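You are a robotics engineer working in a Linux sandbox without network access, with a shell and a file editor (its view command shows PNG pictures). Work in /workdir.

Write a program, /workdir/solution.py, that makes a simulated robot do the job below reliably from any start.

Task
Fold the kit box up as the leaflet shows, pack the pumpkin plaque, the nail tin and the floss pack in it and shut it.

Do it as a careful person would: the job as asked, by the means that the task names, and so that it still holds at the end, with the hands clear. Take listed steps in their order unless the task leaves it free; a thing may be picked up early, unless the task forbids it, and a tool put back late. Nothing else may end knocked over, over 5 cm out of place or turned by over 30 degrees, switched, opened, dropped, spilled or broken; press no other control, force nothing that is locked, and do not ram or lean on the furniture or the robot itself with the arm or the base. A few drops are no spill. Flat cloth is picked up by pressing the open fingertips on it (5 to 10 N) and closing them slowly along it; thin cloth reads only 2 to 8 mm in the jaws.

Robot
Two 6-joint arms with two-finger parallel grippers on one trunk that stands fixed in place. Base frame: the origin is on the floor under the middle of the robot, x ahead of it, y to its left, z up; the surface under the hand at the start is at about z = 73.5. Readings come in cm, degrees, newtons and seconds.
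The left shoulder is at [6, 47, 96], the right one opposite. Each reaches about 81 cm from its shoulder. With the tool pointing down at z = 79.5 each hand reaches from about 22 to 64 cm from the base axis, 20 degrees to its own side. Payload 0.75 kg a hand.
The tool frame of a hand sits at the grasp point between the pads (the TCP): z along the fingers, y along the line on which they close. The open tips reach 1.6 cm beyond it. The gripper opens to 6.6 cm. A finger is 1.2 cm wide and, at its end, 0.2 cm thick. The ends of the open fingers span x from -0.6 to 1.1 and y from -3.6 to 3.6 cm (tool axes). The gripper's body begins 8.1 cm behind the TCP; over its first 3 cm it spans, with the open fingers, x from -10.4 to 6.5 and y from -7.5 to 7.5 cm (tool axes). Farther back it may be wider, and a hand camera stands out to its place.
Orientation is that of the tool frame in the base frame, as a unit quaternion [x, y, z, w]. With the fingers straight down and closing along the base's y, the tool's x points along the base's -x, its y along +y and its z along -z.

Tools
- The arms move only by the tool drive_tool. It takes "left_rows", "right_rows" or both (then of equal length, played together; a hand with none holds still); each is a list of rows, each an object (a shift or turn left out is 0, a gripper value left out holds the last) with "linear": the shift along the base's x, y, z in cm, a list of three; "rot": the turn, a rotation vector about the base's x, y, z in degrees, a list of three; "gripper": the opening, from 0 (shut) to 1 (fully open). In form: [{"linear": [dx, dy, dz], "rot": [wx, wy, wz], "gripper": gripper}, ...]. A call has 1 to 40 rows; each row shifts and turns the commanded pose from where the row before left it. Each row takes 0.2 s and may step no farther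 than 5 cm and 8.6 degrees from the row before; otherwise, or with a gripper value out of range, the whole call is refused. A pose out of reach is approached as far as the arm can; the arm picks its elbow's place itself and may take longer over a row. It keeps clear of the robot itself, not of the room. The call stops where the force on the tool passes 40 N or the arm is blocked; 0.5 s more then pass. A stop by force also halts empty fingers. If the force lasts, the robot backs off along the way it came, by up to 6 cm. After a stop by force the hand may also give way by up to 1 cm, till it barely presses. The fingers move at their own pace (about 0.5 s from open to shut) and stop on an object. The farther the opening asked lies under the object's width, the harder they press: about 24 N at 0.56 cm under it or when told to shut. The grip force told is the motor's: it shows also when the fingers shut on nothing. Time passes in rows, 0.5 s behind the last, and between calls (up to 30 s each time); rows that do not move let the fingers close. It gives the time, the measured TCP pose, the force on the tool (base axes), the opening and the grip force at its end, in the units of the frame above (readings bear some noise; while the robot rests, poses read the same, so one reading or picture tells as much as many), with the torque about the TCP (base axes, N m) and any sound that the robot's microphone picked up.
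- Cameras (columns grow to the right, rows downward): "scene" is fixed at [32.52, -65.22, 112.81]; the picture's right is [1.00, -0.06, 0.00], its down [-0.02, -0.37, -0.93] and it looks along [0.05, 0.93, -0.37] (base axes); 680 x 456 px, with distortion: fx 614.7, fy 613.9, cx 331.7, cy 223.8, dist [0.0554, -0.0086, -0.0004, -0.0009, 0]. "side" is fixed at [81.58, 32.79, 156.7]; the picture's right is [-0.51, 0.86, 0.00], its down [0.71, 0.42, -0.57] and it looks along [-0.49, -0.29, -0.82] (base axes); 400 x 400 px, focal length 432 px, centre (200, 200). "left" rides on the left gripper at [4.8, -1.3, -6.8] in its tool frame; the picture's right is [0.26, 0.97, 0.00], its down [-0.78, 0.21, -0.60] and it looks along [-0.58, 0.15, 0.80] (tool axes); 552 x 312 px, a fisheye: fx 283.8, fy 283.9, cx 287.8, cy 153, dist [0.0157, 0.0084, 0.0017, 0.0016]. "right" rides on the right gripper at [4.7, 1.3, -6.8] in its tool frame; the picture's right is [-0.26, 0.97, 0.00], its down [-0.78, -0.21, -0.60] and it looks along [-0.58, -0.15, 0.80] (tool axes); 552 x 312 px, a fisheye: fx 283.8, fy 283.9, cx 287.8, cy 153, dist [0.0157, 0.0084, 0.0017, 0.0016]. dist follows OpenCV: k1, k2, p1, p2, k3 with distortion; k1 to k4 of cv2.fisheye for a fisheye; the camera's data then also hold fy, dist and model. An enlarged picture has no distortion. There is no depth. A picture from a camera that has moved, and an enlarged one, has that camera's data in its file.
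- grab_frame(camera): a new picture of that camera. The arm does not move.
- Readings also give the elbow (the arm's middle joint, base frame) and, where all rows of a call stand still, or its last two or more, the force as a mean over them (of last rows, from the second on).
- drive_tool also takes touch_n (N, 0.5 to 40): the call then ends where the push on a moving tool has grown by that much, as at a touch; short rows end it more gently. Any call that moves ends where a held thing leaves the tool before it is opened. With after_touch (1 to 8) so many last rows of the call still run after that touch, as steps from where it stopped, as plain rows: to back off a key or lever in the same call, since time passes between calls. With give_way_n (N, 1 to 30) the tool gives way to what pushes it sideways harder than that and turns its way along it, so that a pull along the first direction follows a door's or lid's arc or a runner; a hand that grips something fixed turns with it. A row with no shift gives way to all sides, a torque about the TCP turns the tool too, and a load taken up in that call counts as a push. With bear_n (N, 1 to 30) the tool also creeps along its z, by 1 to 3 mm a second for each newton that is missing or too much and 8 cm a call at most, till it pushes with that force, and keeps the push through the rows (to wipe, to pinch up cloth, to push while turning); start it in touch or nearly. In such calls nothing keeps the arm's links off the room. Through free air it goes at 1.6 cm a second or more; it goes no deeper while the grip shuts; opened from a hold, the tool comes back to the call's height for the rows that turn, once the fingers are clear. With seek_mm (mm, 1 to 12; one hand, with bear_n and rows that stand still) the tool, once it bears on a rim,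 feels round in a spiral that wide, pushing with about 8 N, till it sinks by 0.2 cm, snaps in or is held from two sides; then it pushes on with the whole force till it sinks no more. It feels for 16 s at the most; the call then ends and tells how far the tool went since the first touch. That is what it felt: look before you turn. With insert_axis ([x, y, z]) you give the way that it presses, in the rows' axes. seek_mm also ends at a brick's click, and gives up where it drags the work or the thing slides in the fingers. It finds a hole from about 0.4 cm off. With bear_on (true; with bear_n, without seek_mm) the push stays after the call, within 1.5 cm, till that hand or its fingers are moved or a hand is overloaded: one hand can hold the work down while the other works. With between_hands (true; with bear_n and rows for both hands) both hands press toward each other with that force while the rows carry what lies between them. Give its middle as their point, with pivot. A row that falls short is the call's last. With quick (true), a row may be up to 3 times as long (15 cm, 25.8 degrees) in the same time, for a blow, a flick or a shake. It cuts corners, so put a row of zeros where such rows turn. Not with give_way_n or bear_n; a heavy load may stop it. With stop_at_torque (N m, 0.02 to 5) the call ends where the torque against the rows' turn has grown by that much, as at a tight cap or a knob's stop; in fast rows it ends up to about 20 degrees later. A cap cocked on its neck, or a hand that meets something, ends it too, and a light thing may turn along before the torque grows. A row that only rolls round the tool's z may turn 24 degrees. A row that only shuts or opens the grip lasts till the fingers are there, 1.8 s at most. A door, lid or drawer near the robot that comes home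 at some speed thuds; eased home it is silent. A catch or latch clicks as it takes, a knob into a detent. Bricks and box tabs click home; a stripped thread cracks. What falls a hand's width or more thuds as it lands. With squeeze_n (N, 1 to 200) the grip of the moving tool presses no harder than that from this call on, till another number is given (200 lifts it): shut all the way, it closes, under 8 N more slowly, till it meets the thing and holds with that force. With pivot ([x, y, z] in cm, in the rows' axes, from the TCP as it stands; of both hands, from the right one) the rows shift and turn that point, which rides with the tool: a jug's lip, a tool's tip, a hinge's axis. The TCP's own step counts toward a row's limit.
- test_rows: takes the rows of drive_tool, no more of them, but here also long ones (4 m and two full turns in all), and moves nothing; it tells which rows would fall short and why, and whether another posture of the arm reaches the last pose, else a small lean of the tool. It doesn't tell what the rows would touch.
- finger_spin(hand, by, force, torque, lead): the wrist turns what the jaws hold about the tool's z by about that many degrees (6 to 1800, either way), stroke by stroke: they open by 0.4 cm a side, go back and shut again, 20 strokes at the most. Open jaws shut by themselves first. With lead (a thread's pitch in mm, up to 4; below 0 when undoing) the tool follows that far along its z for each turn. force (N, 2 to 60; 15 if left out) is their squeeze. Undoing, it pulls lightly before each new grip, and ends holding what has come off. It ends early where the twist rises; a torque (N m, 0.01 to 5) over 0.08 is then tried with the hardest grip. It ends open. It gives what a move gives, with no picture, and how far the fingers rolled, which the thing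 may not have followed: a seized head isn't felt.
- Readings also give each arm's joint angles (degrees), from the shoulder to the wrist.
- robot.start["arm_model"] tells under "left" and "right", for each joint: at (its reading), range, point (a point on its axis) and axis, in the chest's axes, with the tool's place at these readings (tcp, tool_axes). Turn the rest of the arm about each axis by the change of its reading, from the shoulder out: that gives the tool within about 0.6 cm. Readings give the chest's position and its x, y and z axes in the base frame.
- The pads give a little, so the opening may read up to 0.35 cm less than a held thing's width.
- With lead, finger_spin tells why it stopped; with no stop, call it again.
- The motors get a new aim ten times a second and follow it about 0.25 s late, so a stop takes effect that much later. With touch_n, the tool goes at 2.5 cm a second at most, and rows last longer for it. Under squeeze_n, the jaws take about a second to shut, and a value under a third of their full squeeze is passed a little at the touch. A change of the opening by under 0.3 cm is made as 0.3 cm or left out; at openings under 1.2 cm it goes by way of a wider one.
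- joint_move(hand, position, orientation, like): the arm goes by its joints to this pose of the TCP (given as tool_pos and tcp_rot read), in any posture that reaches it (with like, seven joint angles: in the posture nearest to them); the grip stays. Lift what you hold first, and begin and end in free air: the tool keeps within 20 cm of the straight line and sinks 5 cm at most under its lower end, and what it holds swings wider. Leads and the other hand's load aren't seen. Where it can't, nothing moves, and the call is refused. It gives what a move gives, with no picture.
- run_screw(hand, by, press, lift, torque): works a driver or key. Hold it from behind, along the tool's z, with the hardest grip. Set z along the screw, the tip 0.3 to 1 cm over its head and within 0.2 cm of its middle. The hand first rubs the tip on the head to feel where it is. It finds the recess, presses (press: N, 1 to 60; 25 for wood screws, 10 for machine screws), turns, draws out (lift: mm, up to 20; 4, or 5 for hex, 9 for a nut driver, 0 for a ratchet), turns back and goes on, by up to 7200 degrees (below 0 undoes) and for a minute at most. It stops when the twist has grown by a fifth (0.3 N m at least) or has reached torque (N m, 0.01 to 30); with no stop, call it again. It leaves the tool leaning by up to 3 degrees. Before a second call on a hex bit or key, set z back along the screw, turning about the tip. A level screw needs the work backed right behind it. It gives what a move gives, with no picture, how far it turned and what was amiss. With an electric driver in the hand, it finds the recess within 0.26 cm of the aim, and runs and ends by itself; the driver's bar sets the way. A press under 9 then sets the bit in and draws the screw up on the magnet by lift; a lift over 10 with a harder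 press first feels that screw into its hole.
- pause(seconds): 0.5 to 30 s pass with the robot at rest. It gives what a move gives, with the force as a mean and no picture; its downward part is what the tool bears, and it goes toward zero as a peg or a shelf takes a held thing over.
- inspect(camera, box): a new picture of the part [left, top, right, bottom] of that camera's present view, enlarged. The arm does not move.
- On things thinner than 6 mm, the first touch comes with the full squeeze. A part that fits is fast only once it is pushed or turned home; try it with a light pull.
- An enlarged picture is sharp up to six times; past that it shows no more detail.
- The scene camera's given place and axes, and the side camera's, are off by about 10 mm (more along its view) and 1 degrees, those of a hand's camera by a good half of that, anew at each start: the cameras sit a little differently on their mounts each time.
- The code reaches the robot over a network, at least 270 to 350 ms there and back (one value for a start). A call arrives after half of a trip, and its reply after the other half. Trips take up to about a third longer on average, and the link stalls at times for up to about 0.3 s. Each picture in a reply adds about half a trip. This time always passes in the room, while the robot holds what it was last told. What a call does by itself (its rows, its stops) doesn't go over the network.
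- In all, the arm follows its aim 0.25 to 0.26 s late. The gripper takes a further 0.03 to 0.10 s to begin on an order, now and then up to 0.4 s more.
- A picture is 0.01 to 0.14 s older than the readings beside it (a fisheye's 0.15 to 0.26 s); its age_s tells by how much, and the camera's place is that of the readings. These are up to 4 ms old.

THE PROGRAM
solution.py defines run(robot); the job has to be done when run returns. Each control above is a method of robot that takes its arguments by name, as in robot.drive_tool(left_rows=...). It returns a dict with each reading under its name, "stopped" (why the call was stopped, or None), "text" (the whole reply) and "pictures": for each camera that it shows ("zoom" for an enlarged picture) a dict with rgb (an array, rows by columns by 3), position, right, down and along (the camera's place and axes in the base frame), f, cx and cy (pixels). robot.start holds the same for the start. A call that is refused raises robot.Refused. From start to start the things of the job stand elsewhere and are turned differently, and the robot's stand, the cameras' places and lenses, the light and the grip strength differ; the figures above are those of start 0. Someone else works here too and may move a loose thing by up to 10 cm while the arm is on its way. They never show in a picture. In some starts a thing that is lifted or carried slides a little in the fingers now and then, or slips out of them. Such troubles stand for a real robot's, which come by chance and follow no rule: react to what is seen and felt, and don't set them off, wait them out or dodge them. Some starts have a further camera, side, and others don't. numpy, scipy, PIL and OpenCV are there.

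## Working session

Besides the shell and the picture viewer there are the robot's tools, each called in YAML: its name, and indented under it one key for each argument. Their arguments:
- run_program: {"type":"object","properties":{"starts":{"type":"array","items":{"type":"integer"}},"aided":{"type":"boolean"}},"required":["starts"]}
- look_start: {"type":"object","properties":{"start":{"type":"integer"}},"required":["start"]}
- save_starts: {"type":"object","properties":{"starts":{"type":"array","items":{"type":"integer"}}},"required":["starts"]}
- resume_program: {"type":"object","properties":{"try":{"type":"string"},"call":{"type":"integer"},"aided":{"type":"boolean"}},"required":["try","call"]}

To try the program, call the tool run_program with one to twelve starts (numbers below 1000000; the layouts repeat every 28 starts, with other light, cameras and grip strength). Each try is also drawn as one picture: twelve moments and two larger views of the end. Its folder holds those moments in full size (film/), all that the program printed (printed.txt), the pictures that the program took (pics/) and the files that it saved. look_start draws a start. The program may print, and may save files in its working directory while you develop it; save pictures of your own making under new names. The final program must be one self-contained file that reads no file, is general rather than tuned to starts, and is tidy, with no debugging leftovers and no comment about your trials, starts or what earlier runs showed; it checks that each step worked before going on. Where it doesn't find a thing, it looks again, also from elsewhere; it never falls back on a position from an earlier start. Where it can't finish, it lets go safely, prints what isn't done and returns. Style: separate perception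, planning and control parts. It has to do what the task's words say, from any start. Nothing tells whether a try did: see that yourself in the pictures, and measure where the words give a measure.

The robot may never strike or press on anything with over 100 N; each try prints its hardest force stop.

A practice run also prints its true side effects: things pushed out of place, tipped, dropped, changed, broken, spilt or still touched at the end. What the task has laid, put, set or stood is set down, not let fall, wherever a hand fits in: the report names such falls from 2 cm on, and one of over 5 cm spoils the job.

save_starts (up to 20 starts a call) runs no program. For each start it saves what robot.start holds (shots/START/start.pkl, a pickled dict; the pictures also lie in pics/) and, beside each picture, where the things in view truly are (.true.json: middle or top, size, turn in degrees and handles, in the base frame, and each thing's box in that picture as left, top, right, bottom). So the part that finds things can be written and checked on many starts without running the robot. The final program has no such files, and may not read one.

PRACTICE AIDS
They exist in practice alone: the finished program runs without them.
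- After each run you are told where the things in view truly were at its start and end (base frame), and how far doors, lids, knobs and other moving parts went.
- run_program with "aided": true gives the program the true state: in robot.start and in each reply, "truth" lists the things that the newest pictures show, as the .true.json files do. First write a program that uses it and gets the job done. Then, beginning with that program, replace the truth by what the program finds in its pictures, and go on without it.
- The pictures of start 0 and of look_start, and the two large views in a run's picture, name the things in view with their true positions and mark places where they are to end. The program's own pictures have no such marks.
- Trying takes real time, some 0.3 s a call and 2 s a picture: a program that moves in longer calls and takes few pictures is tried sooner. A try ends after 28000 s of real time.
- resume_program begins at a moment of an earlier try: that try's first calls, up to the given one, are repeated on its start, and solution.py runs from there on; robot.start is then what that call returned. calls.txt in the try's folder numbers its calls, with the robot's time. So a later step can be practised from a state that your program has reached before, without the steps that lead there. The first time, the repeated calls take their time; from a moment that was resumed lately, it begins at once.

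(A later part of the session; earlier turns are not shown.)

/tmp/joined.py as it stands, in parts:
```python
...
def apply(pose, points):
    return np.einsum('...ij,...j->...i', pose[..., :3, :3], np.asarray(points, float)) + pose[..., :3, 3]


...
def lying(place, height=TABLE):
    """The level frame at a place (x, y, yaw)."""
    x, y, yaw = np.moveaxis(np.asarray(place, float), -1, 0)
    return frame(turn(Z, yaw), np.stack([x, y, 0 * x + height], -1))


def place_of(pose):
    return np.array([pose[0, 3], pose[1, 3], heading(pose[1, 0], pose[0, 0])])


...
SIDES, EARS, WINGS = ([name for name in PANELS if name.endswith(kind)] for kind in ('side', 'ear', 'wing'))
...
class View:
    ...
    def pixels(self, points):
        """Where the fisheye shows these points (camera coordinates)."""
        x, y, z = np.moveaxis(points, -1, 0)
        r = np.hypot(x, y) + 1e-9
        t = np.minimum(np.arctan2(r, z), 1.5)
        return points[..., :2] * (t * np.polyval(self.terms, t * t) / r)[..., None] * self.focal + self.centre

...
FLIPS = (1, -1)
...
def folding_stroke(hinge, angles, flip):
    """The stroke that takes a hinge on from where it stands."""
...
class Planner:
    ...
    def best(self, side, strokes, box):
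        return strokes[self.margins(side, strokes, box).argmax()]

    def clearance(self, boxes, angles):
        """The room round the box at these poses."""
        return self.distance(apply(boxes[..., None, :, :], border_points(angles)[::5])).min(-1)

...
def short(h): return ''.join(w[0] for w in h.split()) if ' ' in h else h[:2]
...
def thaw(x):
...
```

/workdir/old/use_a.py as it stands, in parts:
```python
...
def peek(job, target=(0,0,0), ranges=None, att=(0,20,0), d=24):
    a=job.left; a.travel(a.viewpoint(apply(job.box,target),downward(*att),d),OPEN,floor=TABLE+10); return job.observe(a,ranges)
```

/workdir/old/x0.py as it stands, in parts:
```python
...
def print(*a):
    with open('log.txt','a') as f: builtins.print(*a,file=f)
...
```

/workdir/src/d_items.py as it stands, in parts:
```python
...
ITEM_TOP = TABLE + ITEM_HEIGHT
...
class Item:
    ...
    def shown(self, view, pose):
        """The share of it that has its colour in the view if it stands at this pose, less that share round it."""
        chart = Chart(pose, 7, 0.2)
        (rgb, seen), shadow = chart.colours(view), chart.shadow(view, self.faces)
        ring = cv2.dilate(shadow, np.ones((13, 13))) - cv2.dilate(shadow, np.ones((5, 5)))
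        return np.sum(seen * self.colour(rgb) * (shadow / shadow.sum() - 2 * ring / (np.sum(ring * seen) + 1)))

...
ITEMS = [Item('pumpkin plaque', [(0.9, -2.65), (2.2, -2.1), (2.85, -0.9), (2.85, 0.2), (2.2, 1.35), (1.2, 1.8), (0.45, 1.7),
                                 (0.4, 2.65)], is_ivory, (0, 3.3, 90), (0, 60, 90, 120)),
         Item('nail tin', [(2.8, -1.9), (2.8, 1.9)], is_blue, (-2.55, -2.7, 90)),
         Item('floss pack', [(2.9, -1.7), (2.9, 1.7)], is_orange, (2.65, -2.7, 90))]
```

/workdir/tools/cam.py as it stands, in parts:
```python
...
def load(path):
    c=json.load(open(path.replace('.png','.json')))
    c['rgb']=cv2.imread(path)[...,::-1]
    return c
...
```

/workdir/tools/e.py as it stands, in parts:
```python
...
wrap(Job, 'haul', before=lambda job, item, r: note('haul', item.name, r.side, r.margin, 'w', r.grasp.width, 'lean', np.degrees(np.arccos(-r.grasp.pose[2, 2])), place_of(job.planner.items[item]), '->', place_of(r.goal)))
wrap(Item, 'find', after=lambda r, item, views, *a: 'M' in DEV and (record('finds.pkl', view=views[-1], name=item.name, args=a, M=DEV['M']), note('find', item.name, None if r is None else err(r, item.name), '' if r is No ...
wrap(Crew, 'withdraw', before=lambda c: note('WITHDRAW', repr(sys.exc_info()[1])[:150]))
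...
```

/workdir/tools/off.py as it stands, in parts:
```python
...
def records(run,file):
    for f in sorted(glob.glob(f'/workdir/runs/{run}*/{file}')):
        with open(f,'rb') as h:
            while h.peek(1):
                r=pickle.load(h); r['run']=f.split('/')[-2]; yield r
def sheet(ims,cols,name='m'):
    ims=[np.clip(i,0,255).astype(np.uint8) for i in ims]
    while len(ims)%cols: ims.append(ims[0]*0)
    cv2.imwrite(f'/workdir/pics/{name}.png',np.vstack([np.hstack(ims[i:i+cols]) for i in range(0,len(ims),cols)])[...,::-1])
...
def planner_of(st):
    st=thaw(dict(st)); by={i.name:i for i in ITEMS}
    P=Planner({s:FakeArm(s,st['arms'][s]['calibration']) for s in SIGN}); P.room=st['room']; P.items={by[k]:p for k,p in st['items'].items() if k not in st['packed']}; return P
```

```bash
cd /workdir && awk '$1>=640' runs/092_start6/log.txt | grep -v -E "^[0-9]+    [lr] .* w[0-9]" | cut -c1-170 | head -90
```

```text
646 press19 m1.1 rw=64/66 ^127 e [0.0 0.1 0.2] 0.84/258/32 OFF lbe97/89
656 press22 m1.4 rw=83/88 ^163 e [0.0 -0.0 -0.2] 0.87/251/17 OFF lbe97/89
666 press20 m1.1 rw=89/96 ^171 e [0.0 0.1 -0.2] 0.86/265/6 OFF lbe97/89
678 press18 m1.0 rw=93/99 ^172 e [-0.0 0.1 -0.2] 0.86/267/4 0.82/575/13 OFF lbe97/89
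699 scoop3 m1.5 fl=30/26 ^54 e [0.1 -0.1 0.1] 0.92/293/29 OFF lbe97/89 rw93/99
705 STOP stopped in row 2 (left hand): the force on the tool passed its limit at 46 N (the readings are from after the 
705 WITHDRAW Trouble('a move fell short: stopped in row 2 (left hand): the force on the tool passed its limit at 46 N (the readings are from after the stop); the c
710 press20 m2.5 fl=28/26 ^28 e [-0.1 0.1 -0.3] 0.78/407/16 OFF lbe97/89 rw93/99
721 hoist3 m2.4 fl=47/46 ^90 e [-0.2 0.1 -0.6] 0.79/398/21 OFF lbe97/89 rw93/99
731 press19 m2.9 fl=68/71 ^137 e [0.0 0.1 -0.5] 0.87/345/32 OFF lbe97/89 rw93/99
731 place [42.1 4.2 15.7] -> [36.1 12.2 23.7] -4.5 -> 5.8 5.9 items 3
738 lead7 m4.7 e [0.1 0.1 0.1] 0.68/309/99 OFF lbe97/89
738 haul pumpkin plaque left -0.2 w 5.5 lean 28.0 [57.8 3.9 92.0] -> [46.0 28.0 30.0]
740 find pumpkin plaque [-0.3 -0.1 -2.2] 1.0
740 TRACE
752 find pumpkin plaque [-0.0 -0.1 -2.2] 1.0
752 haul pumpkin plaque left 2.5 w 5.3 lean 0.0 [46.2 27.5 30.0] -> [35.0 14.9 -66.7]
754 left e [-0.1 0.1 0.2] 0.65/200/99 OFF lbe97/89
756 find pumpkin plaque [-0.0 -0.1 -1.2] 1.0
756 TRACE
761 STOP stopped in row 23 (left hand): the held thing left the tool; the commanded pose is now the measured one
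761 WITHDRAW Trouble('a move fell short: stopped in row 23 (left hand): the held thing left the tool; the commanded pose is now the measured one')
766 find pumpkin plaque None 
768 find pumpkin plaque [-0.3 -0.6 1.8] 0.9
768 haul pumpkin plaque left 2.5 w 5.3 lean 0.0 [37.2 16.3 153.0] -> [34.8 14.9 113.4]
770 left e [-0.3 -0.0 0.1] 0.65/183/99 OFF lbe97/89
772 find pumpkin plaque [0.1 -0.2 -5.2] 0.9
772 TRACE
775 STOP stopped in row 4 (left hand): the force on the tool changed by as much as was asked; the commanded pose now li
775 WITHDRAW Trouble("a move fell short: stopped in row 4 (left hand): the force on the tool changed by as much as was asked; the commanded pose now lies on the ro
780 find pumpkin plaque [-0.3 -0.8 -2.2] 0.3
780 haul pumpkin plaque left 2.5 w 5.3 lean 0.0 [37.9 16.5 150.0] -> [34.6 14.9 113.3]
782 left e [-0.1 -0.1 -0.1] 0.69/304/99 OFF rbe95/78 lbe97/89
784 find pumpkin plaque [0.1 -0.1 3.8] 1.0
784 TRACE
795 find pumpkin plaque [-0.7 -0.3 -0.2] 0.9
795 haul nail tin right 2.3 w 3.8 lean 0.0 [43.9 -14.3 2.0] -> [30.0 -4.0 60.0]
798 find nail tin [-0.3 0.0 -2.2] 0.7
798 TRACE
810 find nail tin [0.0 0.1 -0.2] 0.7
810 place [36.7 12.3 23.1] -> [36.7 18.3 23.1] 0.3 -> 6.1 4.9 items 2
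817 lead6 m5.2 e [0.1 0.0 -0.2] 0.68/309/99 OFF rbe95/77 lbe97/89
817 haul nail tin left 2.5 w 3.8 lean 0.0 [30.2 -4.1 62.0] -> [35.3 14.6 -68.0]
819 left e [0.1 0.0 -0.2] 0.69/317/99 OFF rbe95/77 lbe97/89
821 find nail tin [0.0 0.3 -0.2] 0.6
821 TRACE
832 find nail tin [0.4 0.2 -2.2] 0.4
832 haul floss pack right 2.2 w 3.4 lean 15.0 [48.7 -3.8 -138.0] -> [40.0 2.0 -150.0]
835 find floss pack [-0.1 -0.0 -0.2] 0.3
835 TRACE
847 find floss pack [0.1 0.1 -0.2] 0.4
847 haul floss pack left 2.5 w 3.4 lean 0.0 [40.2 2.0 30.0] -> [40.1 16.5 112.0]
849 left e [0.1 -0.0 -0.2] 0.64/296/99 OFF rbe95/77 lbe97/89
851 find floss pack None 
853 find floss pack [-0.1 -0.0 -0.2] 0.4
853 TRACE
864 find floss pack [0.1 -0.0 -3.2] 0.4
866 left lw=83/87 ^87 e [-0.0 0.0 -0.3] 0.77/286/16 OFF rbe95/77 lbe97/89 rw93/99
868 left rw=96/99 ^99 e [0.2 -0.0 0.1] 0.79/221/42 OFF rbe95/77 lbe97/89
868 place [36.7 18.0 22.3] -> [48.7 2.0 22.3] -1.5 -> 5.1 4.0 items 0
875 lead11 m0.8 e [-0.1 0.1 0.3] 0.67/252/99 OFF rbe95/77 lbe97/89
885 press19 m5.1 lw=103/97 ^170 e [0.0 0.0 -0.4] 0.78/287/14 OFF rbe95/77 lbe97/89
887 left rw=95/99 ^99 e [0.0 0.1 -0.4] 0.71/218/30 OFF rbe95/77 lbe97/89
889 left fl=71/71 ^71 e [-0.2 0.1 -0.6] 0.67/406/17 OFF rbe95/77 lbe97/89
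889 place [48.5 2.0 22.6] -> [39.5 14.0 6.6] -3.7 -> 3.1 3.1 items 0
896 lead9 m0.8 e [-0.0 0.1 0.0] 0.66/295/99 OFF rbe95/77 lbe97/89
899 right e [-0.2 0.1 0.0] 0.84/400/99 OFF rbe95/77 lbe97/89
902 left e [0.0 0.0 0.0] 0.82/384/99 OFF rbe95/77 lbe97/89
902 TRACE back lid flap left wing right wing left back ear right back ear m3.0 m3.3
905    r [0.2 1.8 4.9] F 2 -1 20 | -0 ? ? ? ? 89 77  | [0.0 0.0 -0.0]
907    l [-6.7 29.2 2.4] F 2 -0 2 | ? -0 71 97 99 ? ?  | [0.0 0.0 -0.0]
908    l [-6.7 29.2 2.4] F 1 -0 1 | ? -0 71 101 99 ? ?  | [0.0 0.0 -0.0]
909    l [-6.6 14.2 14.0] F 1 -1 1 | ? 70 56 100 ? 89 ?  | [0.5 -0.1 4.0]
910    l [-6.8 20.9 13.1] F 2 -4 -0 | ? 51 56 100 ? 89 ?  | [0.5 0.0 3.0]
911    l [-5.6 20.4 19.8] F -0 -1 -2 | ? 31 56 97 ? 89 ?  | [0.5 0.0 3.0]
912    r [0.5 -5.6 12.2] F 4 3 -1 | ? 25 56 97 ? 89 ?  | [-0.0 -0.4 3.0]
917 left ba=3/2 li=23/25 ^70 e [0.0 0.1 0.2] 0.71/297/29 0.67/512/62 OFF rbe95/81 lbe97/89 fl71/56
920 right e [-0.1 0.0 -0.1] 0.81/308/99 OFF rbe95/81 lbe97/89 fl71/56
923 left e [0.0 0.0 -0.1] 0.76/325/99 OFF rbe95/81 lbe97/89
923 TRACE back lid flap left wing right wing left back ear right back ear m2.3 m3.0
926    r [-0.1 1.8 4.9] F -3 -5 22 | 2 ? 56 ? ? 89 81  | [0.0 0.0 0.0]
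928 STOP stopped in row 8 (left hand): the force on the tool passed its limit at 40 N (the readings are from after the 
928 WITHDRAW Trouble('a move fell short: stopped in row 8 (left hand): the force on the tool passed its limit at 40 N (the readings are from after the stop); the c
937 left ba=22/5 li=6/31 ^70 e [0.1 -0.4 -0.0] 0.79/390/47 OFF rbe95/81 lbe97/89 fl71/56
940 right e [-0.1 -0.3 -0.1] 0.70/249/99 OFF ba22/5 rbe95/81 lbe97/89 fl71/56
943 left e [0.1 0.1 -0.1] 0.69/259/99 OFF ba22/5 rbe95/81 lbe97/89
943 TRACE back lid flap left wing right wing left back ear right back ear m2.9 m3.2
946    r [0.0 1.8 5.0] F 0 -1 20 | 5 ? 56 ? ? 89 81  | [0.0 0.0 0.0]
948    l [-0.0 32.4 2.0] F -2 0 2 | ? 31 56 97 99 ? ?  | [0.0 0.0 0.0]
949    l [0.2 14.0 6.5] F -7 14 14 | 25 125 56 165 109 119 ?  | [0.0 0.0 0.0]
```

```bash
cd /workdir && cat src/f_strokes.py | sed -n 1,190p
```

```text
# ================================================================ planning
# A way point: the hand's pose, the opening asked, and the force that the hand's point 'at' shall exert.
Step = namedtuple('Step', 'pose opening push at', defaults=(None, np.zeros(3), np.zeros(3)))


class Stroke:
    """Steps in the box frame: in through free air, at work, and back out.

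    outcome is the angle that it should leave, and sweep are points that the card passes on the way.
    """

    def __init__(self, kind, entry, work, back, outcome=None, tool=None):
        self.kind, self.entry, self.work, self.back, self.outcome, self.tool = kind, entry, work, back, outcome, tool
        self.opening, self.sweep = entry[0].opening, np.zeros((0, 3))

    def swinging(self, hinge, angles, last):
        for angle in np.linspace(angles[hinge], last, 6)[1:]:
            points = border_points({**angles, hinge: angle})
            self.sweep = np.vstack([self.sweep, points[BORDER_CUT & np.isin(BORDER_OWNER, moved_by(hinge))][::7]])
        return self

    def poses(self):
        """A few of the hand's poses that span the stroke."""
        poses, picks = np.array([step.pose for step in self.entry + self.work]), [0]
        marks = apply(poses[:, None], np.array([(0, 0, 0), (0, 8, -15), (8, 0, -15)])).reshape(len(poses), -1)
        for _ in range(7):
            picks.append(norm(marks[:, None] - marks[picks], axis=-1).min(1).argmax())
        return poses[np.unique(picks)]


# ---------------------------------------------------------------- one-handed strokes
# One finger stands on the card and holds it down; the other moves a panel well past where it is to stay.
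FLOOR, HOVER, ABOVE = 0.2, 1.2, 7.0
FLIPS = (1, -1)
OVERBEND = {**dict.fromkeys(SIDES, 165), **dict.fromkeys(WINGS, 168), 'flap': 128, 'inner': 70}


def springs_back_to(angle):
    return 0.62 * (angle - 14)


def ray(degrees):
    """Direction (inward, up) of a panel that is folded up so far."""
    return np.array([-cos(degrees), sin(degrees)])


class Crease:
    """A hand across a hinge whose parent panel lies flat; it leans inward about its inner finger's end.

    flip tells which finger is the inner one.
    """
    FACE_LEAN, MOST_LEAN = 5.0, 38.0

    def __init__(self, hinge, angle, flip):
        self.frame, self.depth, self.angle, self.flip = PANELS[hinge].frame, PANELS[hinge].depth, angle, flip
        self.inset = min(6.15 - self.depth * cos(angle) - 0.1 * (angle > 5), self.depth + 0.7)

    def step(self, lean, opening, asked=None, press=0, height=FLOOR, short=0):
        axes, at = turn(Y, lean) @ downward(-90 * self.flip), Y * self.flip * opening / 2
        return Step(self.frame @ frame(axes, (self.inset - short, 0, height) - axes @ at), asked, -press * Z, at)

    def entry(self, lean):
        short = 0.8 * (self.inset > 2.2)
        return [self.step(lean, OPEN, OPEN, 0, *place) for place in ((ABOVE, short), (HOVER, short), (HOVER, 0))]

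    def unwinding(self, lean, opening):
        """Lets the panel spring back with the card still held down, and leaves."""
        openings = np.r_[opening, opening, np.linspace(opening, OPEN, 8)[1:], OPEN]
        leans, asked = lean * np.r_[1, np.linspace(0.9, 0, 9)], [None] * 3 + list(openings[2:])
        return ([self.step(*state, 12) for state in zip(leans, openings, asked)]
                + [self.step(0, OPEN, OPEN), self.step(0, OPEN, height=ABOVE)])

    def lifting(self):
        """Takes a low panel by its edge and rolls it up."""
        kind, lean, press = ('scoop', -1.2, 25) if self.angle < 5 else ('hoist', 0, 21)
        work = [self.step(lean, OPEN, None, press), self.step(23, 6), self.step(46, 6)]
        return Stroke(kind, self.entry(lean), work, [], self.angle + 18, self)

    def closing_way(self, last):
        """Angles, leans and openings by which the outer finger takes the panel as near to the last angle as it can."""
        way, inner = [], np.array([self.inset, FLOOR])
        for angle in np.linspace(self.angle, last, int(abs(last - self.angle) / 5) + 2):
            along, outward = ray(angle), ray(angle - 90)
            tip, edge = (radius * along + HALF_CARD * outward - inner for radius in (2.8, self.depth))
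            lean = np.clip(min(angle - 72, heading(tip[1], -tip[0])), 0, self.MOST_LEAN)
            closing, finger = turn(Z, -lean)[:2, :2].T
            opening = -edge @ closing - edge @ finger * np.tan(np.radians(self.FACE_LEAN))
            if angle - lean > 90 - self.FACE_LEAN:
                opening = (inner @ outward - HALF_CARD) / (closing @ outward)
                if (inner - opening * closing) @ along < 2.0 or edge @ closing > -0.2:
                    break
            way.append((angle, lean, opening))
        return way

    def closing(self, last):
        """Shuts the fingers on a standing panel, so that it folds over inward."""
        way = self.closing_way(last)
        work = [self.step(0, OPEN, None, 18)] + [self.step(lean, wide - 0.15, wide - 0.5, 18) for _, lean, wide in way]
        back = [state[1:] for state in way[::-2] if state[0] >= min(110, way[-1][0])]
        back = [self.step(lean, wide, wide, 14) for lean, wide in back] + self.unwinding(*back[-1])
        return Stroke('press', self.entry(0), work, back, max(springs_back_to(way[-1][0] - 8), self.angle))

    def nudging(self):
        """Pushes a wall that has sagged back upright."""
        work = [self.step(2, wide, wide, 14) for wide in np.linspace(OPEN, self.inset - 0.1, 5)]
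        back = work[-2::-1] + [self.step(2, OPEN), self.step(2, OPEN, height=ABOVE)]
        return Stroke('press', self.entry(2), work, back, 86)


class Corner:
    """A hand at the foot of an ear on a standing side: one finger is the anchor, the other sweeps the ear round.

    Points are given as (inward from the side, inward along the side), from the ear's hinge.
    """

    def __init__(self, ear, angles, flip):
        signs = np.sign(PANELS[ear].hinge[:2])
        self.origin, self.axes, self.flip = signs * (7.65, 7.35), np.diag(-signs), flip
        self.angle, self.overhang = angles[ear], max(5 * cos(angles[PANELS[ear].parent]), 0)

    @staticmethod
    def along(angle):
        return np.array([sin(angle), -cos(angle)])

    def step(self, anchor, point, lean, press=0, height=FLOOR):
        anchor, point = (self.origin + self.axes @ place for place in (anchor, point))
        opening, toward = min(norm(anchor - point) / cos(lean), OPEN), heading(*(anchor - point)[::-1])
        axes, at = downward(toward - 90 * self.flip, lean, toward), Y * self.flip * opening / 2
        return Step(frame(axes, (*anchor, height) - axes @ at), opening, -press * Z, at)

    def stroke(self, anchor, way, press, clearance, outcome):
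        start, lean = way[0]
        entry = [self.step(anchor - clearance, start - clearance, lean, 0, ABOVE), self.step(anchor, start, lean, 0, HOVER)]
        back = [self.step(anchor, *state, 0.65 * press) for state in way[:1:-2] + way[1:2]]
        back += [self.step(anchor, *way[1], 0, height) for height in (FLOOR, ABOVE)]
        return Stroke('press', entry, [self.step(anchor, *state, press) for state in way], back, outcome)

    def straddle(self, radius):
        inward = self.along(self.angle + 90)
        start = radius * self.along(self.angle) - inward * (self.overhang * max(inward[0], 0) + 0.5)
        return start + OPEN * inward, [(start, 2)], 1.2 * inward

    def pinching(self):
        """Shuts the fingers while turning with the ear, which stays square between them."""
        anchor, way, clearance = self.straddle(3.0)
        for angle in np.arange(self.angle - 4, 175, 5):
            inward = self.along(angle + 90)
            if anchor @ inward < 0.45:
                break
            way.append((anchor - (anchor @ inward + 0.1) * inward, 3))
        return self.stroke(anchor, way, 20, clearance, self.angle + 18)

    def pivoting(self):
        """Swings the ear past the anchor."""
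        anchor, way, clearance = self.straddle(5.2)
        for gain in np.arange(-4, 175 - self.angle, 6):
            point = self.along(self.angle + gain) * np.interp(gain, (0, 30, 100), (5.2, 4.4, 4.0))
            if self.angle + gain > 110 and (norm(point - anchor) > OPEN or point[0] < 2.7):
                break
            way.append((point, np.interp(gain, (0, 30), (3, 9))))
        return self.stroke(anchor, way, 20, clearance, 72)

    def tucking(self):
        """Lays the ear against its side."""
        start = 4.2 * self.along(self.angle) - 0.8 * self.along(self.angle + 90)
        anchor = np.array([6.3, min(3.2, start[1] + np.sqrt(6.5 ** 2 - (6.3 - start[0]) ** 2))])
        way = [(self.along(angle) * np.interp(angle, (self.angle, 170), (4.2, 3.7)),
                np.interp(angle, (self.angle, 110, 160), (3, 8, 22))) for angle in np.linspace(self.angle - 4, 172, 19)]
        return self.stroke(anchor, [(start, 2)] + way, 14, 0, 94)


def has_folded_ear(side, angles):
    return any(angles[ear] > 25 for ear in EARS if PANELS[ear].parent == side)


def folding_stroke(hinge, angles, flip):
    """The stroke that takes a hinge on from where it stands."""
    angle = angles[hinge]
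    if hinge in EARS:
        corner = Corner(hinge, angles, flip)
        return corner.pinching() if angle < 33 else corner.pivoting() if angle < 55 else corner.tucking()
    if angle < 30:
        return Crease(hinge, angle, flip).lifting().swinging(hinge, angles, angle + 50)
    if has_folded_ear(hinge, angles):
        return Crease(hinge, angle - 4, flip).nudging()
    return Crease(hinge, angle, flip).closing(OVERBEND[hinge]).swinging(hinge, angles, 120)
```

```bash
cd /workdir && cat > /tmp/a.py <<'E'
for run in sorted(glob.glob('runs/092_*')):
    run=run[5:]; last=None; out=[]
    with open(f'runs/{run}/states.pkl','rb') as h:
        while h.peek(1):
            st=pickle.load(h); t=st['truth'].get('leaflet')
            if not t: continue
            p=np.r_[t['centre'][:2],t['yaw']]
            if last is not None and norm(p-last[0])>0.15: out.append(f"{last[1]}-{t['n']}({st['n']}): {(p-last[0]).round(1)}")
            last=p,t['n']
    print(run,out)
E
tools/py /tmp/a.py
```

```text
092_start0 ['61-484(484): [ 0.3 -0.5  0. ]']
092_start13 ['781-792(795): [ 0.7  1.  -2. ]', '792-824(824): [0.2 0.2 0. ]']
092_start15 ['459-484(518): [0.1 0.2 0. ]', '594-606(608): [ 0.8  0.5 -2. ]', '606-618(620): [ 0.7  0.5 -2. ]']
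092_start18 ['30-113(113): [ 1.4 65.2  0. ]']
092_start20 ['519-591(612): [ 0.3 -0.3  0. ]']
092_start24 ['152-257(259): [0.6 0.2 2. ]']
092_start25 ['128-216(218): [0.5 0.2 2. ]', '525-564(564): [ 0.7  0.  -1. ]']
092_start26 []
092_start27 ['521-608(610): [ 0.4 -0.1 -1. ]']
092_start3 ['30-66(68): [-2.3 65.   1. ]', '125-243(245): [0.1 0.1 1. ]', '271-284(284): [ 0.1  0.  -1. ]', '520-546(548): [0.5 0.  0. ]', '546-558(560): [ 0.9 -0.1  0. ]']
092_start6 ['184-350(352): [0.3 0.2 0. ]', '552-563(565): [0.5 0.2 0. ]']
092_start8 ['189-331(341): [ 1.3  0.1 -3. ]']
```

```bash
cd /workdir && f(){ echo "== $1"; awk -v a=$2 -v b=$3 '$1>=a && $1<=b' runs/092_start$1/log.txt | grep -v "held thing" | cut -c1-120; }; f 15 570 622; f 13 765 800; f 3 515 562; cat > /tmp/a.py <<'E'
for run,ns in [('092_start15',(594,608)),('092_start13',(770,795)),('092_start3',(520,560)),('092_start6',(550,565))]:
    for st in records(run,'states.pkl'):
        if st['run']==run and ns[0]<=st['n']<=ns[1]:
            P=planner_of(st); print(run,st['n'],place_of(st['box']).round(1),'clear',P.clearance(st['box'],st['angles']).round(1),[ (short(w),round(st['angles'][w]),why(P,'left',P.best('left',[folding_stroke(w,st['angles'],f) for f in FLIPS],st['box']),st['box'])[:20]) for w in WINGS])
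E
tools/py /tmp/a.py; grep -n "def hand_balls" -A16 src/b_robot.py
```

```text
== 15
585 scoop3 m2.0 lw=23/23 ^51 e [-0.1 0.1 -0.6] 0.89/358/27 OFF to90/84
596 hoist3 m2.7 lw=26/27 ^54 e [-0.0 0.0 -0.5] 0.88/344/29 OFF to90/84
608 hoist3 m2.9 lw=27/28 ^57 e [-0.0 0.0 -0.0] 0.88/352/30 OFF to90/84
620 hoist3 m3.4 lw=29/30 ^61 e [0.0 -0.0 0.0] 0.90/353/28 OFF to90/84
== 13
773 scoop3 m1.0 lw=12/12 ^33 e [-0.1 0.1 0.4] 0.76/275/29 OFF lbe98/89
784 hoist3 m1.0 lw=25/25 ^53 e [-0.2 0.1 0.1] 0.86/306/28 OFF lbe98/89
795 hoist3 m1.3 lw=31/32 ^72 e [-0.1 0.1 0.8] 0.86/305/32 OFF lbe98/89
795 place [49.4 24.5 64.7] -> [40.4 14.5 40.7] -3.0 -> 1.1 0.0 items 3
== 3
520 press20 m0.9 rbe=98/98 ^172 e [-0.0 0.1 -0.3] 0.90/274/5 0.86/499/14
520 place [38.6 18.1 0.9] -> [40.1 4.1 0.9] 0.1 -> 2.7 2.7 items 3
527 lead10 m5.8 e [-0.1 0.0 -0.1] 0.80/234/99
548 scoop3 m2.7 lw=25/26 ^56 e [-0.1 0.1 -0.4] 0.88/302/28
560 hoist3 m3.5 lw=48/49 ^91 e [-0.0 0.1 0.0] 0.84/290/40
560 place [42.1 3.5 0.3] -> [40.6 3.5 32.3] -3.3 -> 4.1 2.8 items 3
092_start15 596 [43.   4.5  7.1] clear -0.5 [('lw', 26, 'clear 6.8(p4 b12) jo'), ('rw', 0, 'clear 1.8(p2 b5) joi')]
092_start15 608 [44.8  4.4  6.5] clear -0.8 [('lw', 27, 'clear 6.3(p4 b12) jo'), ('rw', 0, 'clear 0.7(p2 b5) joi')]
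092_start13 773 [48.6 22.9 67.3] clear 0.9 [('lw', 12, 'clear 1.9(p2 b11) jo'), ('rw', 0, 'clear -0.9(p2 b5) jo')]
092_start13 784 [48.9 23.7 66. ] clear 0.5 [('lw', 25, 'clear 2.4(p2 b11) jo'), ('rw', 0, 'clear -1.9(p2 b5) jo')]
092_start13 795 [49.4 24.5 64.7] clear -1.4 [('lw', 31, 'clear 3.2(p1 b11) jo'), ('rw', 0, 'clear -3.0(p2 b3) jo')]
092_start3 520 [38.6 18.1  0.9] clear 2.0 [('lw', 0, 'clear 4.8(p1 b6) joi'), ('rw', 0, 'clear -0.9(p2 b5) jo')]
092_start3 548 [41.   3.6 -0.1] clear -0.5 [('lw', 25, 'clear 5.3(p4 b9) joi'), ('rw', 0, 'clear -2.3(p1 b3) jo')]
092_start3 560 [42.1  3.5  0.3] clear -1.0 [('lw', 48, 'clear 2.9(p7 b9) joi'), ('rw', 0, 'clear -3.3(p2 b3) jo')]
092_start6 554 [40.  10.1  4.3] clear 1.8 [('lw', 23, 'clear 5.3(p2 b6) joi'), ('rw', 0, 'clear 0.4(p2 b5) joi')]
092_start6 565 [40.8  9.8  2.6] clear 0.7 [('lw', 34, 'clear 5.9(p7 b9) joi'), ('rw', 0, 'clear -0.4(p2 b5) jo')]
70:def hand_balls(opening):
71-    """Balls (x, y, z, radius) that hold the hand's outermost parts."""
72-    y = opening / 2
73-    return both_sides([(0, y + 0.2, -0.4, 0.4), (0, y + 0.8, -2, 0.8), (-0.3, y + 1.4, -4.5, 1.4),
74-                       (-0.4, y + 2.1, -8, 2.2), (0, 5.8, -11.4, 2.0), (-8.8, 0, -12, 2.6), (4.6, 0.7, -9.4, 2.2),
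75-                       (0, 0, -15, 4.2), (0, 0, -21.4, 4.5)])
76-
77-
78-GUARDED_BALLS = both_sides([(-0.2, 3.2, -2.7, 2.5), (-0.2, 3.3, -7.0, 3.8), (-0.3, 4.3, -10.3, 4.3),
79-                            (-9.4, 1.1, -12.1, 3.2), (-6.0, 0, -13.0, 3.0), (4.6, 1.1, -9.4, 2.4), (2.9, 0, -13.2, 3.4)])
80-
81-
82-def leeway(side, q, least_bend):
83-    """How far the arm is from its joints' ends, its singular poses and the room it keeps round the robot; about in cm."""
84-    centres = apply(links(side, q)[2][..., None, :, :], GUARDED_BALLS[:, :3])
85-    ahead, above = centres[..., 0] - BEAM_EDGE, centres[..., 2] - BEAM_TOP
86-    beam = np.hypot(np.maximum(ahead, 0), np.maximum(above, 0)) + np.minimum(np.maximum(ahead, above), 0)
```

```bash
cd /workdir && grep -h -E " (ba|li)=" runs/092_*/log.txt | cut -c1-75; awk '$1>=455 && $1<=700' runs/092_start13/log.txt | grep -v -E "^[0-9]+    [lr] " | cut -c1-110 | uniq -f1 | head -50; cat src/j_look.py
```

```text
919 left ba=28/29 li=-2/0 ^5 e [-0.1 -0.1 0.2] 0.82/355/99
942 left ba=85/88 li=94/94 ^94 e [0.3 -0.2 -0.3] 0.89/275/52 OFF lbe97/90 f
944 left li=94/94 ^94 e [0.0 -0.0 -0.3] 0.81/227/72 OFF lbe97/90 fl57/86
1110 left ba=24/30 li=9/0 ^4 e [0.1 0.2 1.3] 0.81/358/77 OFF lbe98/89
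1133 left ba=87/88 li=91/94 ^94 e [0.1 0.0 -0.2] 0.74/245/57 OFF lbe98/90 f
1135 left li=91/94 ^94 e [0.1 -0.2 0.4] 0.85/247/68 OFF lbe98/90 fl60/86
1007 left ba=-1/0 li=2/0 ^-0 e [-0.2 0.0 -0.6] 0.81/342/23 0.83/604/99
1042 left ba=4/0 li=-5/0 ^-0 e [-0.0 -0.2 -0.6] 0.81/273/64
1068 left ba=40/28 li=-16/0 ^6 e [-0.1 -0.2 -0.5] 0.76/330/99
1102 left ba=30/32 li=0/0 ^5 e [0.1 -0.1 -0.0] 0.88/354/95
1125 left ba=81/88 li=99/94 ^94 e [0.3 -0.6 -0.1] 0.82/299/62 OFF lbe97/90 
1127 left li=90/94 ^94 e [-0.1 -0.0 -0.1] 0.76/237/70 OFF lbe97/90 fl62/86
910 left ba=27/28 li=-1/-1 ^5 e [0.0 0.1 0.2] 0.82/336/91
935 left ba=85/88 li=94/93 ^93 e [0.2 -0.1 0.1] 0.84/316/59 OFF fl63/86 lbe
937 left li=89/93 ^93 e [0.0 -0.0 0.3] 0.81/229/51 OFF fl63/86 lbe97/90
848 left ba=28/28 li=-2/0 ^4 e [0.1 0.1 0.2] 0.85/354/99 OFF lbe98/89
869 left ba=41/32 li=-15/-1 ^4 e [0.1 0.1 0.4] 0.77/323/95 OFF lbe98/90
888 left ba=28/33 li=3/0 ^4 e [0.2 0.1 0.2] 0.87/362/99 OFF lbe98/90
911 left ba=81/88 li=97/94 ^94 e [0.4 -0.4 0.9] 0.90/304/24 OFF rbe97/90 fl
913 left li=89/94 ^94 e [0.1 -0.0 0.3] 0.85/229/20 OFF fl64/85
894 left ba=29/28 li=-5/0 ^7 e [-0.1 0.2 -0.1] 0.84/347/41
912 left ba=29/29 li=-4/0 ^7 e [-0.0 0.2 -0.2] 0.82/343/48
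930 left ba=23/29 li=8/0 ^7 e [-0.1 0.3 -0.6] 0.84/355/51
955 left ba=84/88 li=92/92 ^92 e [0.3 -0.0 0.3] 0.89/316/56 OFF lbe96/90 fl
957 left li=90/92 ^92 e [0.3 0.0 0.5] 0.83/176/44 OFF fl60/87
990 left ba=21/29 li=13/0 ^2 e [0.0 0.0 -0.2] 0.79/333/51
1013 left ba=86/88 li=92/93 ^93 e [0.0 -0.3 0.3] 0.90/256/75 OFF lbe97/91 f
1015 left li=91/93 ^93 e [0.1 -0.2 0.3] 0.85/258/71 OFF lbe97/91 fl62/87
866 left ba=45/31 li=-21/0 ^4 e [-0.1 -0.1 -0.3] 0.72/324/74
894 left ba=25/33 li=8/0 ^2 e [-0.2 0.0 -0.1] 0.86/354/99
917 left ba=85/88 li=97/94 ^94 e [0.1 -0.0 -0.2] 0.89/288/54 OFF rbe98/90 f
919 left li=97/94 ^94 e [-0.0 -0.1 -0.0] 0.81/172/30 OFF fl59/85
917 left ba=3/2 li=23/25 ^70 e [0.0 0.1 0.2] 0.71/297/29 0.67/512/62 OFF rb
937 left ba=22/5 li=6/31 ^70 e [0.1 -0.4 -0.0] 0.79/390/47 OFF rbe95/81 lbe
870 left ba=47/31 li=-24/0 ^1 e [0.1 -0.2 -0.6] 0.72/315/27
889 left ba=31/34 li=4/0 ^2 e [0.3 -0.3 -0.4] 0.84/393/99
912 left ba=79/88 li=96/94 ^94 e [-0.0 -0.9 -0.1] 0.83/325/60 OFF rbe97/90 
914 left li=95/94 ^94 e [0.1 -0.3 -0.1] 0.75/272/32 OFF rbe97/90 fl59/86
456 find nail tin None 
477 find nail tin [0.0 -0.1 10.1] 0.3
480 find nail tin None 
487 WITHDRAW Trouble('the nail tin was not found')
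490 haul floss pack left 1.9 w 5.8 lean 15.0 [47.4 2.5 32.0] -> [50.0 8.0 60.0]
492 find floss pack [-0.0 0.2 0.1] 0.5
492 TRACE
503 find floss pack [0.1 -0.0 0.1] 0.4
503 place [28.3 14.7 11.9] -> [28.3 14.7 11.9] -2.3 -> -2.3 -2.3 items 3
503 place [28.3 14.7 11.9] -> [35.8 8.7 3.9] -2.3 -> 0.5 0.5 items 0
503 haul nail tin left 2.2 w 3.8 lean 0.0 [31.0 -1.7 -4.0] -> [50.0 20.0 30.0]
505 find nail tin None 
514 find nail tin [0.4 0.0 -2.9] 0.4
517 find nail tin None 
540 find nail tin [0.1 -0.1 10.1] 0.3
543 find nail tin None 
549 WITHDRAW Trouble('the nail tin was not found')
552 place [28.3 14.7 11.9] -> [28.3 14.7 11.9] -2.3 -> -2.3 -2.3 items 3
552 place [28.3 14.7 11.9] -> [35.8 8.7 3.9] -2.3 -> 0.5 0.5 items 0
552 haul nail tin left 2.2 w 3.8 lean 0.0 [31.0 -1.7 -4.0] -> [50.0 20.0 30.0]
554 find nail tin None 
563 find nail tin [0.4 0.0 -2.9] 0.4
566 find nail tin None 
583 find nail tin [1.7 -2.6 5.1] 0.3
586 find nail tin None 
591 find nail tin [0.1 -0.1 10.1] 0.3
594 find nail tin None 
600 WITHDRAW Trouble('the nail tin was not found')
603 place [28.3 14.7 11.9] -> [28.3 14.7 11.9] -2.3 -> -2.3 -2.3 items 3
603 place [28.3 14.7 11.9] -> [35.8 8.7 3.9] -2.3 -> 0.5 0.5 items 0
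603 haul nail tin left 2.2 w 3.8 lean 0.0 [31.0 -1.7 -4.0] -> [50.0 20.0 30.0]
605 find nail tin None 
614 find nail tin [0.3 0.0 0.1] 0.4
617 find nail tin None 
640 find nail tin [0.1 -0.1 10.1] 0.3
643 find nail tin None 
650 WITHDRAW Trouble('the nail tin was not found')
656 right e [-0.0 0.1 0.1] 0.84/239/99 OFF lbe79/69
659 left e [0.0 0.2 0.1] 0.79/247/99 OFF lbe79/69
659 TRACE front top inner m-1.1
671 left fr=37/38 in=36/38 ^46 e [0.1 -0.1 0.1] 0.82/296/54 OFF lbe79/69
671 place [28.3 14.7 12.1] -> [32.8 8.7 -3.9] -2.4 -> 1.0 1.0 items 3
679 lead6 m4.6 e [0.0 0.1 0.2] 0.88/323/99 OFF lbe79/69
679 place [32.7 8.6 -2.8] -> [32.7 8.6 -2.8] 1.0 -> 1.0 1.0 items 3
682 right e [0.1 0.2 0.3] 0.87/258/99 OFF lbe79/69
685 left e [0.1 0.1 0.4] 0.80/264/99 OFF lbe79/69
685 TRACE front top inner left side right side left front ear right front ear m1.0


# ================================================================ the job
class Lookout:
    """Moves the hands' cameras about, and keeps what is known of the box, the items and the room.

    fresh are the hinges seen since the box was last touched, fixed those that can no longer turn.
    """
    STATIONS = {'left': [(30, 12, 0, 22), (30, 34, 0, 22), (42, 24, 0, 0), (42, 4, 0, -8)],
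                'right': [(28, -34, 75, 0), (44, -34, 100, 0), (42, -10, 0, 0), (28, -12, 0, 20)]}
    ATTITUDES = {'left': [(0, 20, 0), (60, 20, 80), (0, 35, 90), (0, 15, -90), (-90, 30, 0), (-90, 30, 180),
                          (-170, 20, 170)],
                 'right': [(0, 25, -90), (50, 5, -120), (90, 25, -120), (140, 15, 180), (90, 10, 0), (-30, 35, -120)]}
    HAUNTS = [(28, -14), (42, -16), (54, -6), (52, 10), (36, 2), (28, 14), (42, 26)]

    def __init__(self, crew):
        self.crew, self.arms, self.planner = crew, crew.arms, crew.planner
        self.box, self.angles, self.fresh, self.fixed = lying((35, 15, 0), BOX_LEVEL), dict(FLAT), set(), set()

    def believe(self, box, angles):
        self.box, self.angles = box, angles
        self.crew.floor = TABLE + max(np.vstack(panel_outlines(angles))[:, 2].max(), 5) + 2.5

    def look_from(self, side, pose, margin=5):
        self.crew.travel(side, pose)
        return self.arms[side].look(margin)

    def survey(self, side):
        """Pictures of the table from above all that stands on it."""
        poses = [frame(downward(yaw, lean), (x, y, TABLE + TALLEST + 2)) for x, y, yaw, lean in self.STATIONS[side]]
        return [self.look_from(side, self.planner.nearest_clear(side, pose), 30) for pose in poses]

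    def calibrate(self, side, target):
        """Find the errors of an arm and its camera from pictures of the flat blank; gives these, and its pose."""
        arm, box, sightings, views = self.arms[side], self.box, [], []
        for attitude in self.ATTITUDES[side]:
            pose = self.planner.viewpoint(side, apply(box, target), downward(*attitude), 25 if views else 31)
            views.append(self.look_from(side, self.planner.nearest_clear(side, pose), 30))
            guess, _ = locate_box(views[-1:], box, FLAT, 4, 9)
            fit = fit_rims(views[-1:], guess, FLAT, [1.5] * 3 + [4] * 3, {}, 30 if len(sightings) < 3 else 20)
            if fit.share > 0.7 and fit.count > 70:
                sightings.append(arm.calibration.sighting(views[-1], fit))
                arm.calibration, box, _ = arm.calibration.refined(sightings, box)
        if len(sightings) < 4:
            raise Trouble(f'the {side} camera saw too little of the blank')
        fingers = copy.copy(views[0])
        fingers.rgb = np.percentile([view.rgb for view in views], 85, axis=0).astype(np.float32)
        arm.calibration, box, _ = arm.calibration.refined(sightings, box, fingers)
        return views, box

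    def map_room(self, views, witnesses):
        """Map the obstacles; space counts as free where so many views show it to be."""
        known = [apply(self.box, outline) for outline in panel_outlines(self.angles)]
        known += [apply(pose, face) for item, pose in self.planner.items.items() for face in item.faces]
        heights = [Room.heights_from(view, known) for side in views for view in views[side]]
        self.planner.room = Room(with_leaning_leaflet(ndimage.grey_opening(np.sort(heights, 0)[witnesses - 1], 6)))

    def set_up(self):
        views = {'left': self.survey('left')}
        self.box, _ = locate_box(views['left'], find_blank(views['left']), FLAT, 2, 6)
        self.map_room(views, 1)
        more, self.box = self.calibrate('left', (0, 2, 0))
        views['left'] = [self.arms['left'].calibration.place_camera(view, 8) for view in views['left'] + more]
        views['right'] = self.survey('right')
        self.map_room(views, 1)
        more, seen = self.calibrate('right', (0, -8, 0))
        right = self.arms['right']
        right.calibration = right.calibration.anchored(self.box @ inv(seen))
        views['right'] = [right.calibration.place_camera(view, 8) for view in views['right'] + more]
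        self.map_room(views, 2)
        for item in ITEMS:
            pose = item.find(views['left'] + views['right'], (40, 0, ITEM_TOP), 32)
            self.planner.items[item] = self.search(item, self.box) if pose is None else pose
        self.map_room(views, 2)

    def observe(self, ranges, side='left'):
        """Find the box's pose anew, and the angles of the hinges in ranges, which may stand anywhere in theirs."""
        views, hinges, found = [], list(ranges), False
        frames = panel_frames(self.angles)
        target = np.mean([apply(frames[name], PANELS[name].outline).mean(0) for name in hinges or ['base']], 0) * 0.6
        for attempt in range(4):
            lost = bool(views) and not found
            pose = self.planner.outlook(side, apply(self.box, target), 28 + 6 * lost, self.crew.floor, views,
                                        lambda view: doubt_left(views + [view], self.box, self.angles, hinges))
            views.append(self.look_from(side, pose))
            fit, lead = track_box(views, self.box, self.angles, ranges, *((15, 45) if lost else (4, 15)))
            found = fit.share > 0.6 and fit.count > 50
            if found:
                self.believe(fit.box, fit.angles)
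                self.fresh.update(hinges)
                if lead > 6 and doubt_left(views, self.box, self.angles, hinges) < 4 + 1.5 * len(hinges) or attempt > 1:
                    return
            elif lost:
                ranges = {**ranges, **{name: (angle - 40, angle + 20) for name, angle in self.angles.items()
                                       if angle > 10 and name not in self.fixed.union(ranges)}}
        raise Trouble('the box is not as expected')

    def spot(self, item, near, taken=()):
        """Look for an item near a point, with the nearer hand; gives its pose or None, and the view."""
        side = min(SIGN, key=lambda side: norm(shoulder(side) - near) + 6 * SIGN[side])
        pose = self.planner.outlook(side, near, 26, self.crew.floor, taken, lambda view: 4 * view.camera[2, 2])
        view = self.look_from(side, pose)
        return item.find([view], near, 14), view

    def search(self, item, *likely):
        """Look for an item at its likely poses, then all over the table."""
        points = [(*pose[:2, 3], ITEM_TOP) for pose in likely]
        haunts = sorted(([x, y, ITEM_TOP] for x, y in self.HAUNTS), key=lambda point: norm(np.subtract(point, points[0])))
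        views = []
        for near in np.array(points * 2 + haunts * 2):
            pose, view = self.spot(item, near, views)
            views.append(view)
            if pose is not None and (norm(pose[:3, 3] - near) < 6 or (pose := self.spot(item, pose[:3, 3])[0]) is not None):
                return pose
        raise Trouble(f'the {item.name} was not found')

    def confirm(self, item, haul):
        """Look at an item from above its grasp, and note its pose; gives whether the haul still fits it."""
        before = self.planner.items[item]
        above = shifted(before @ haul.grasp.pose @ frame(origin=2.5 * X), (ABOVE + 1) * Z)
        pose = item.find([self.look_from(haul.side, self.planner.nearest_clear(haul.side, above))], before[:3, 3], 3)
        pose = self.search(item, before) if pose is None else pose
        self.planner.items[item] = pose = pose @ frame(turn(Z, 180 * (pose[:3, 0] @ before[:3, 0] < 0)))
        return norm(place_of(inv(before) @ pose) / (1.5, 1.5, 15)) < 1
```

```bash
cd /workdir && cat src/d_items.py; cat > /tmp/a.py <<'E'
ims=[]
for r in records('092_start13','finds.pkl'):
    if r['name']=='nail tin' and r['n'] in (477,480,505,514,517,540):
        r=thaw(r); v=r['view']; t=r['truth']['nail tin']; p=inv(r['M'])@lying(np.r_[t['centre'][:2],t['yaw']],ITEM_TOP); it=[i for i in ITEMS if i.name=='nail tin'][0]
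        im=np.uint8(np.clip(v.rgb,0,255)).copy(); px=v.pixels(apply(inv(v.camera)@p,it.top)); 
        for q in px: cv2.circle(im,tuple(np.int32(q)),1,(255,0,0),-1)
        cv2.putText(im,f"{r['n']} {it.shown(v,p):.2f}",(2,14),0,.5,(255,255,0)); ims.append(im)
sheet(ims,2)
E
tools/py /tmp/a.py; awk '$1>=975 && $1<=1068' runs/092_start15/log.txt | cut -c1-140
```

```text
# ---------------------------------------------------------------- the things to be packed
# An item's frame lies in its top face, with y across its narrow way.
ITEM_HEIGHT, ITEM_RADIUS = 1.6, 3.4
ITEM_TOP = TABLE + ITEM_HEIGHT


def is_ivory(rgb):
    red, green, blue = np.moveaxis(rgb, -1, 0)
    return is_pale(rgb) | (red > 1.1 * MAT_GREY) & (green > 0.9 * red) & (blue > 0.72 * red) & (blue < 0.9 * red)


def is_blue(rgb):
    return (rgb[..., 2] > 1.3 * rgb[..., 0] + 5) & (rgb[..., 1] > rgb[..., 0])


def is_orange(rgb):
    red, green, blue = np.moveaxis(rgb, -1, 0)
    return (red > 1.42 * green) & (red > 2.3 * blue) & (green > 1.1 * blue) & (red > 1.1 * MAT_GREY)


class Item:
    """An upright prism, known by its colour; slot is its place (x, y, yaw) in the box, grips the yaws of a hand on it."""

    def __init__(self, name, half_outline, colour, slot, grips=(0, 90)):
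        self.name, self.colour, self.slot = name, colour, lying(slot, HALF_CARD + ITEM_HEIGHT)
        self.grips = np.add.outer((0, 180), grips).ravel()
        self.top = np.array([(x, y, 0) for x, y in mirrored(half_outline)])
        self.half = np.abs(self.top).max(0) + ITEM_HEIGHT * Z
        edges = zip(self.top, np.roll(self.top, -1, 0))
        self.faces = [self.top] + [np.array([a, b, b - ITEM_HEIGHT * Z, a - ITEM_HEIGHT * Z]) for a, b in edges]

    def votes(self, rgb):
        rivals = (is_blue(rgb) | is_orange(rgb)) & ~self.colour(rgb)
        return self.colour(rgb) - 0.6 * is_mat(rgb) - 1.0 * rivals

    def shown(self, view, pose):
        """The share of it that has its colour in the view if it stands at this pose, less that share round it."""
        chart = Chart(pose, 7, 0.2)
        (rgb, seen), shadow = chart.colours(view), chart.shadow(view, self.faces)
        ring = cv2.dilate(shadow, np.ones((13, 13))) - cv2.dilate(shadow, np.ones((5, 5)))
        return np.sum(seen * self.colour(rgb) * (shadow / shadow.sum() - 2 * ring / (np.sum(ring * seen) + 1)))

    def find(self, views, near, reach):
        """Its pose within reach of a point at its top's height; None if no view shows it."""
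        pose, _ = best_match(views, frame(origin=near), [self.top], self.votes, 5, 0.5, reach, range(0, 180, 15), ring=1)
        views = [view for view in views if self.shown(view, pose) > 0.15]
        if not views:
            return None
        for cell, reach, yaws in ((0.2, 2.4, range(0, 360, 10)), (0.1, 0.4, range(-8, 9, 2))):
            pose, _ = best_match(views, pose, self.faces, self.votes, 6, cell, reach, yaws, 0.01)
        return pose if max(self.shown(view, pose) for view in views) > 0.22 else None


ITEMS = [Item('pumpkin plaque', [(0.9, -2.65), (2.2, -2.1), (2.85, -0.9), (2.85, 0.2), (2.2, 1.35), (1.2, 1.8), (0.45, 1.7),
                                 (0.4, 2.65)], is_ivory, (0, 3.3, 90), (0, 60, 90, 120)),
         Item('nail tin', [(2.8, -1.9), (2.8, 1.9)], is_blue, (-2.55, -2.7, 90)),
         Item('floss pack', [(2.9, -1.7), (2.9, 1.7)], is_orange, (2.65, -2.7, 90))]
975 left rw=90/91 ^91 e [0.1 -0.1 -0.1] 0.87/311/6 0.86/498/51 OFF to90/83
977 left fl=62/65 ^65 e [0.2 -0.1 -0.1] 0.86/256/28 OFF to90/83
977 place [36.3 17.6 20.5] -> [34.8 3.6 4.5] -3.4 -> -0.6 -0.6 items 0
985 lead10 m2.7 e [-0.3 0.2 -0.6] 0.74/248/99 OFF to90/83
985 place [34.5 3.9 4.0] -> [34.5 3.9 4.0] -0.6 -> -0.6 -0.6 items 0
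988 right e [-0.1 0.1 0.1] 0.86/405/99 OFF to90/83
991 left e [-0.1 0.1 -0.0] 0.85/396/99 OFF to90/83
991 TRACE back lid flap left wing right wing left back ear right back ear m-0.7 m2.2
994    r [-0.2 1.8 5.1] F -1 -4 21 | 0 ? ? ? ? 92 90  | [0.0 0.0 -0.0]
996 WITHDRAW Trouble("a move fell short: row 4 (row 4: the arm would meet the robot's body; short by 1.4 cm and 0.0 degrees)")
1007 left ba=-1/0 li=2/0 ^-0 e [-0.2 0.0 -0.6] 0.81/342/23 0.83/604/99
1007 place [33.6 1.3 5.0] -> [35.1 5.3 5.0] -3.7 -> -0.8 -0.8 items 0
1014 lead5 m1.5 e [-0.3 0.1 -0.7] 0.82/236/99
1014 place [34.7 5.0 3.9] -> [42.2 11.0 19.9] -1.1 -> -0.6 -0.6 items 0
1021 lead8 m2.6 e [-0.0 -0.2 -0.3] 0.73/321/99
1021 place [42.0 10.4 19.2] -> [42.0 10.4 19.2] -0.8 -> -0.8 -0.8 items 0
1021 place [42.0 10.4 19.2] -> [42.0 10.4 19.2] -0.8 -> -0.8 -0.8 items 0
1024 right e [-0.1 0.1 -0.1] 0.89/402/99
1027 left e [0.0 -0.1 -0.2] 0.79/253/99
1027 TRACE back lid flap left wing right wing left back ear right back ear m-0.6 m1.3
1030    r [-0.0 1.8 4.9] F 0 -1 20 | 0 ? ? ? ? 92 90  | [0.1 -0.0 -0.0]
1031 WITHDRAW Trouble("a move fell short: row 27 (row 27: the arm would meet the robot's body; short by 0.3 cm and 1.0 degrees)")
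1042 left ba=4/0 li=-5/0 ^-0 e [-0.0 -0.2 -0.6] 0.81/273/64
1042 place [41.7 6.9 20.0] -> [38.7 6.9 12.0] -4.1 -> -0.8 -0.8 items 0
1049 lead5 m5.8 e [-0.2 -0.1 -0.4] 0.74/255/99
1049 place [39.0 7.1 12.2] -> [39.0 7.1 12.2] -0.7 -> -0.7 -0.7 items 0
1049 place [39.0 7.1 12.2] -> [39.0 7.1 12.2] -0.7 -> -0.7 -0.7 items 0
1052 right e [0.0 0.0 -0.2] 0.82/305/99
1055 left e [-0.1 0.0 -0.2] 0.88/403/99
1055 TRACE back lid flap left wing right wing left back ear right back ear m-0.6 m4.8
1058    r [0.2 1.8 5.0] F 1 -1 20 | 0 ? ? ? ? 92 90  | [0.0 0.0 0.0]
1060    l [-7.0 29.3 2.7] F -2 0 2 | ? -0 65 95 91 ? ?  | [0.0 0.0 0.0]
1061    l [-6.9 29.2 2.7] F -0 -0 1 | ? -0 65 90 91 ? ?  | [0.0 0.0 0.0]
1062    l [-7.0 16.5 14.1] F -3 5 -1 | ? 6 65 91 ? 92 ?  | [0.0 0.1 0.0]
1063    l [-7.0 21.0 12.9] F 2 -4 -3 | ? 3 65 90 ? 92 ?  | [0.0 0.1 0.0]
1064    l [-6.8 20.6 19.9] F 0 -1 -2 | ? ? 65 90 ? 92 90  | [0.0 0.1 0.0]
1065    r [0.4 -5.9 12.2] F 4 2 -1 | ? -0 65 90 ? ? ?  | [0.0 0.0 0.0]
1068 left ba=40/28 li=-16/0 ^6 e [-0.1 -0.2 -0.5] 0.76/330/99
1068 place [39.1 7.1 12.1] -> [33.1 7.1 4.1] -3.6 -> 0.2 0.2 items 0
```

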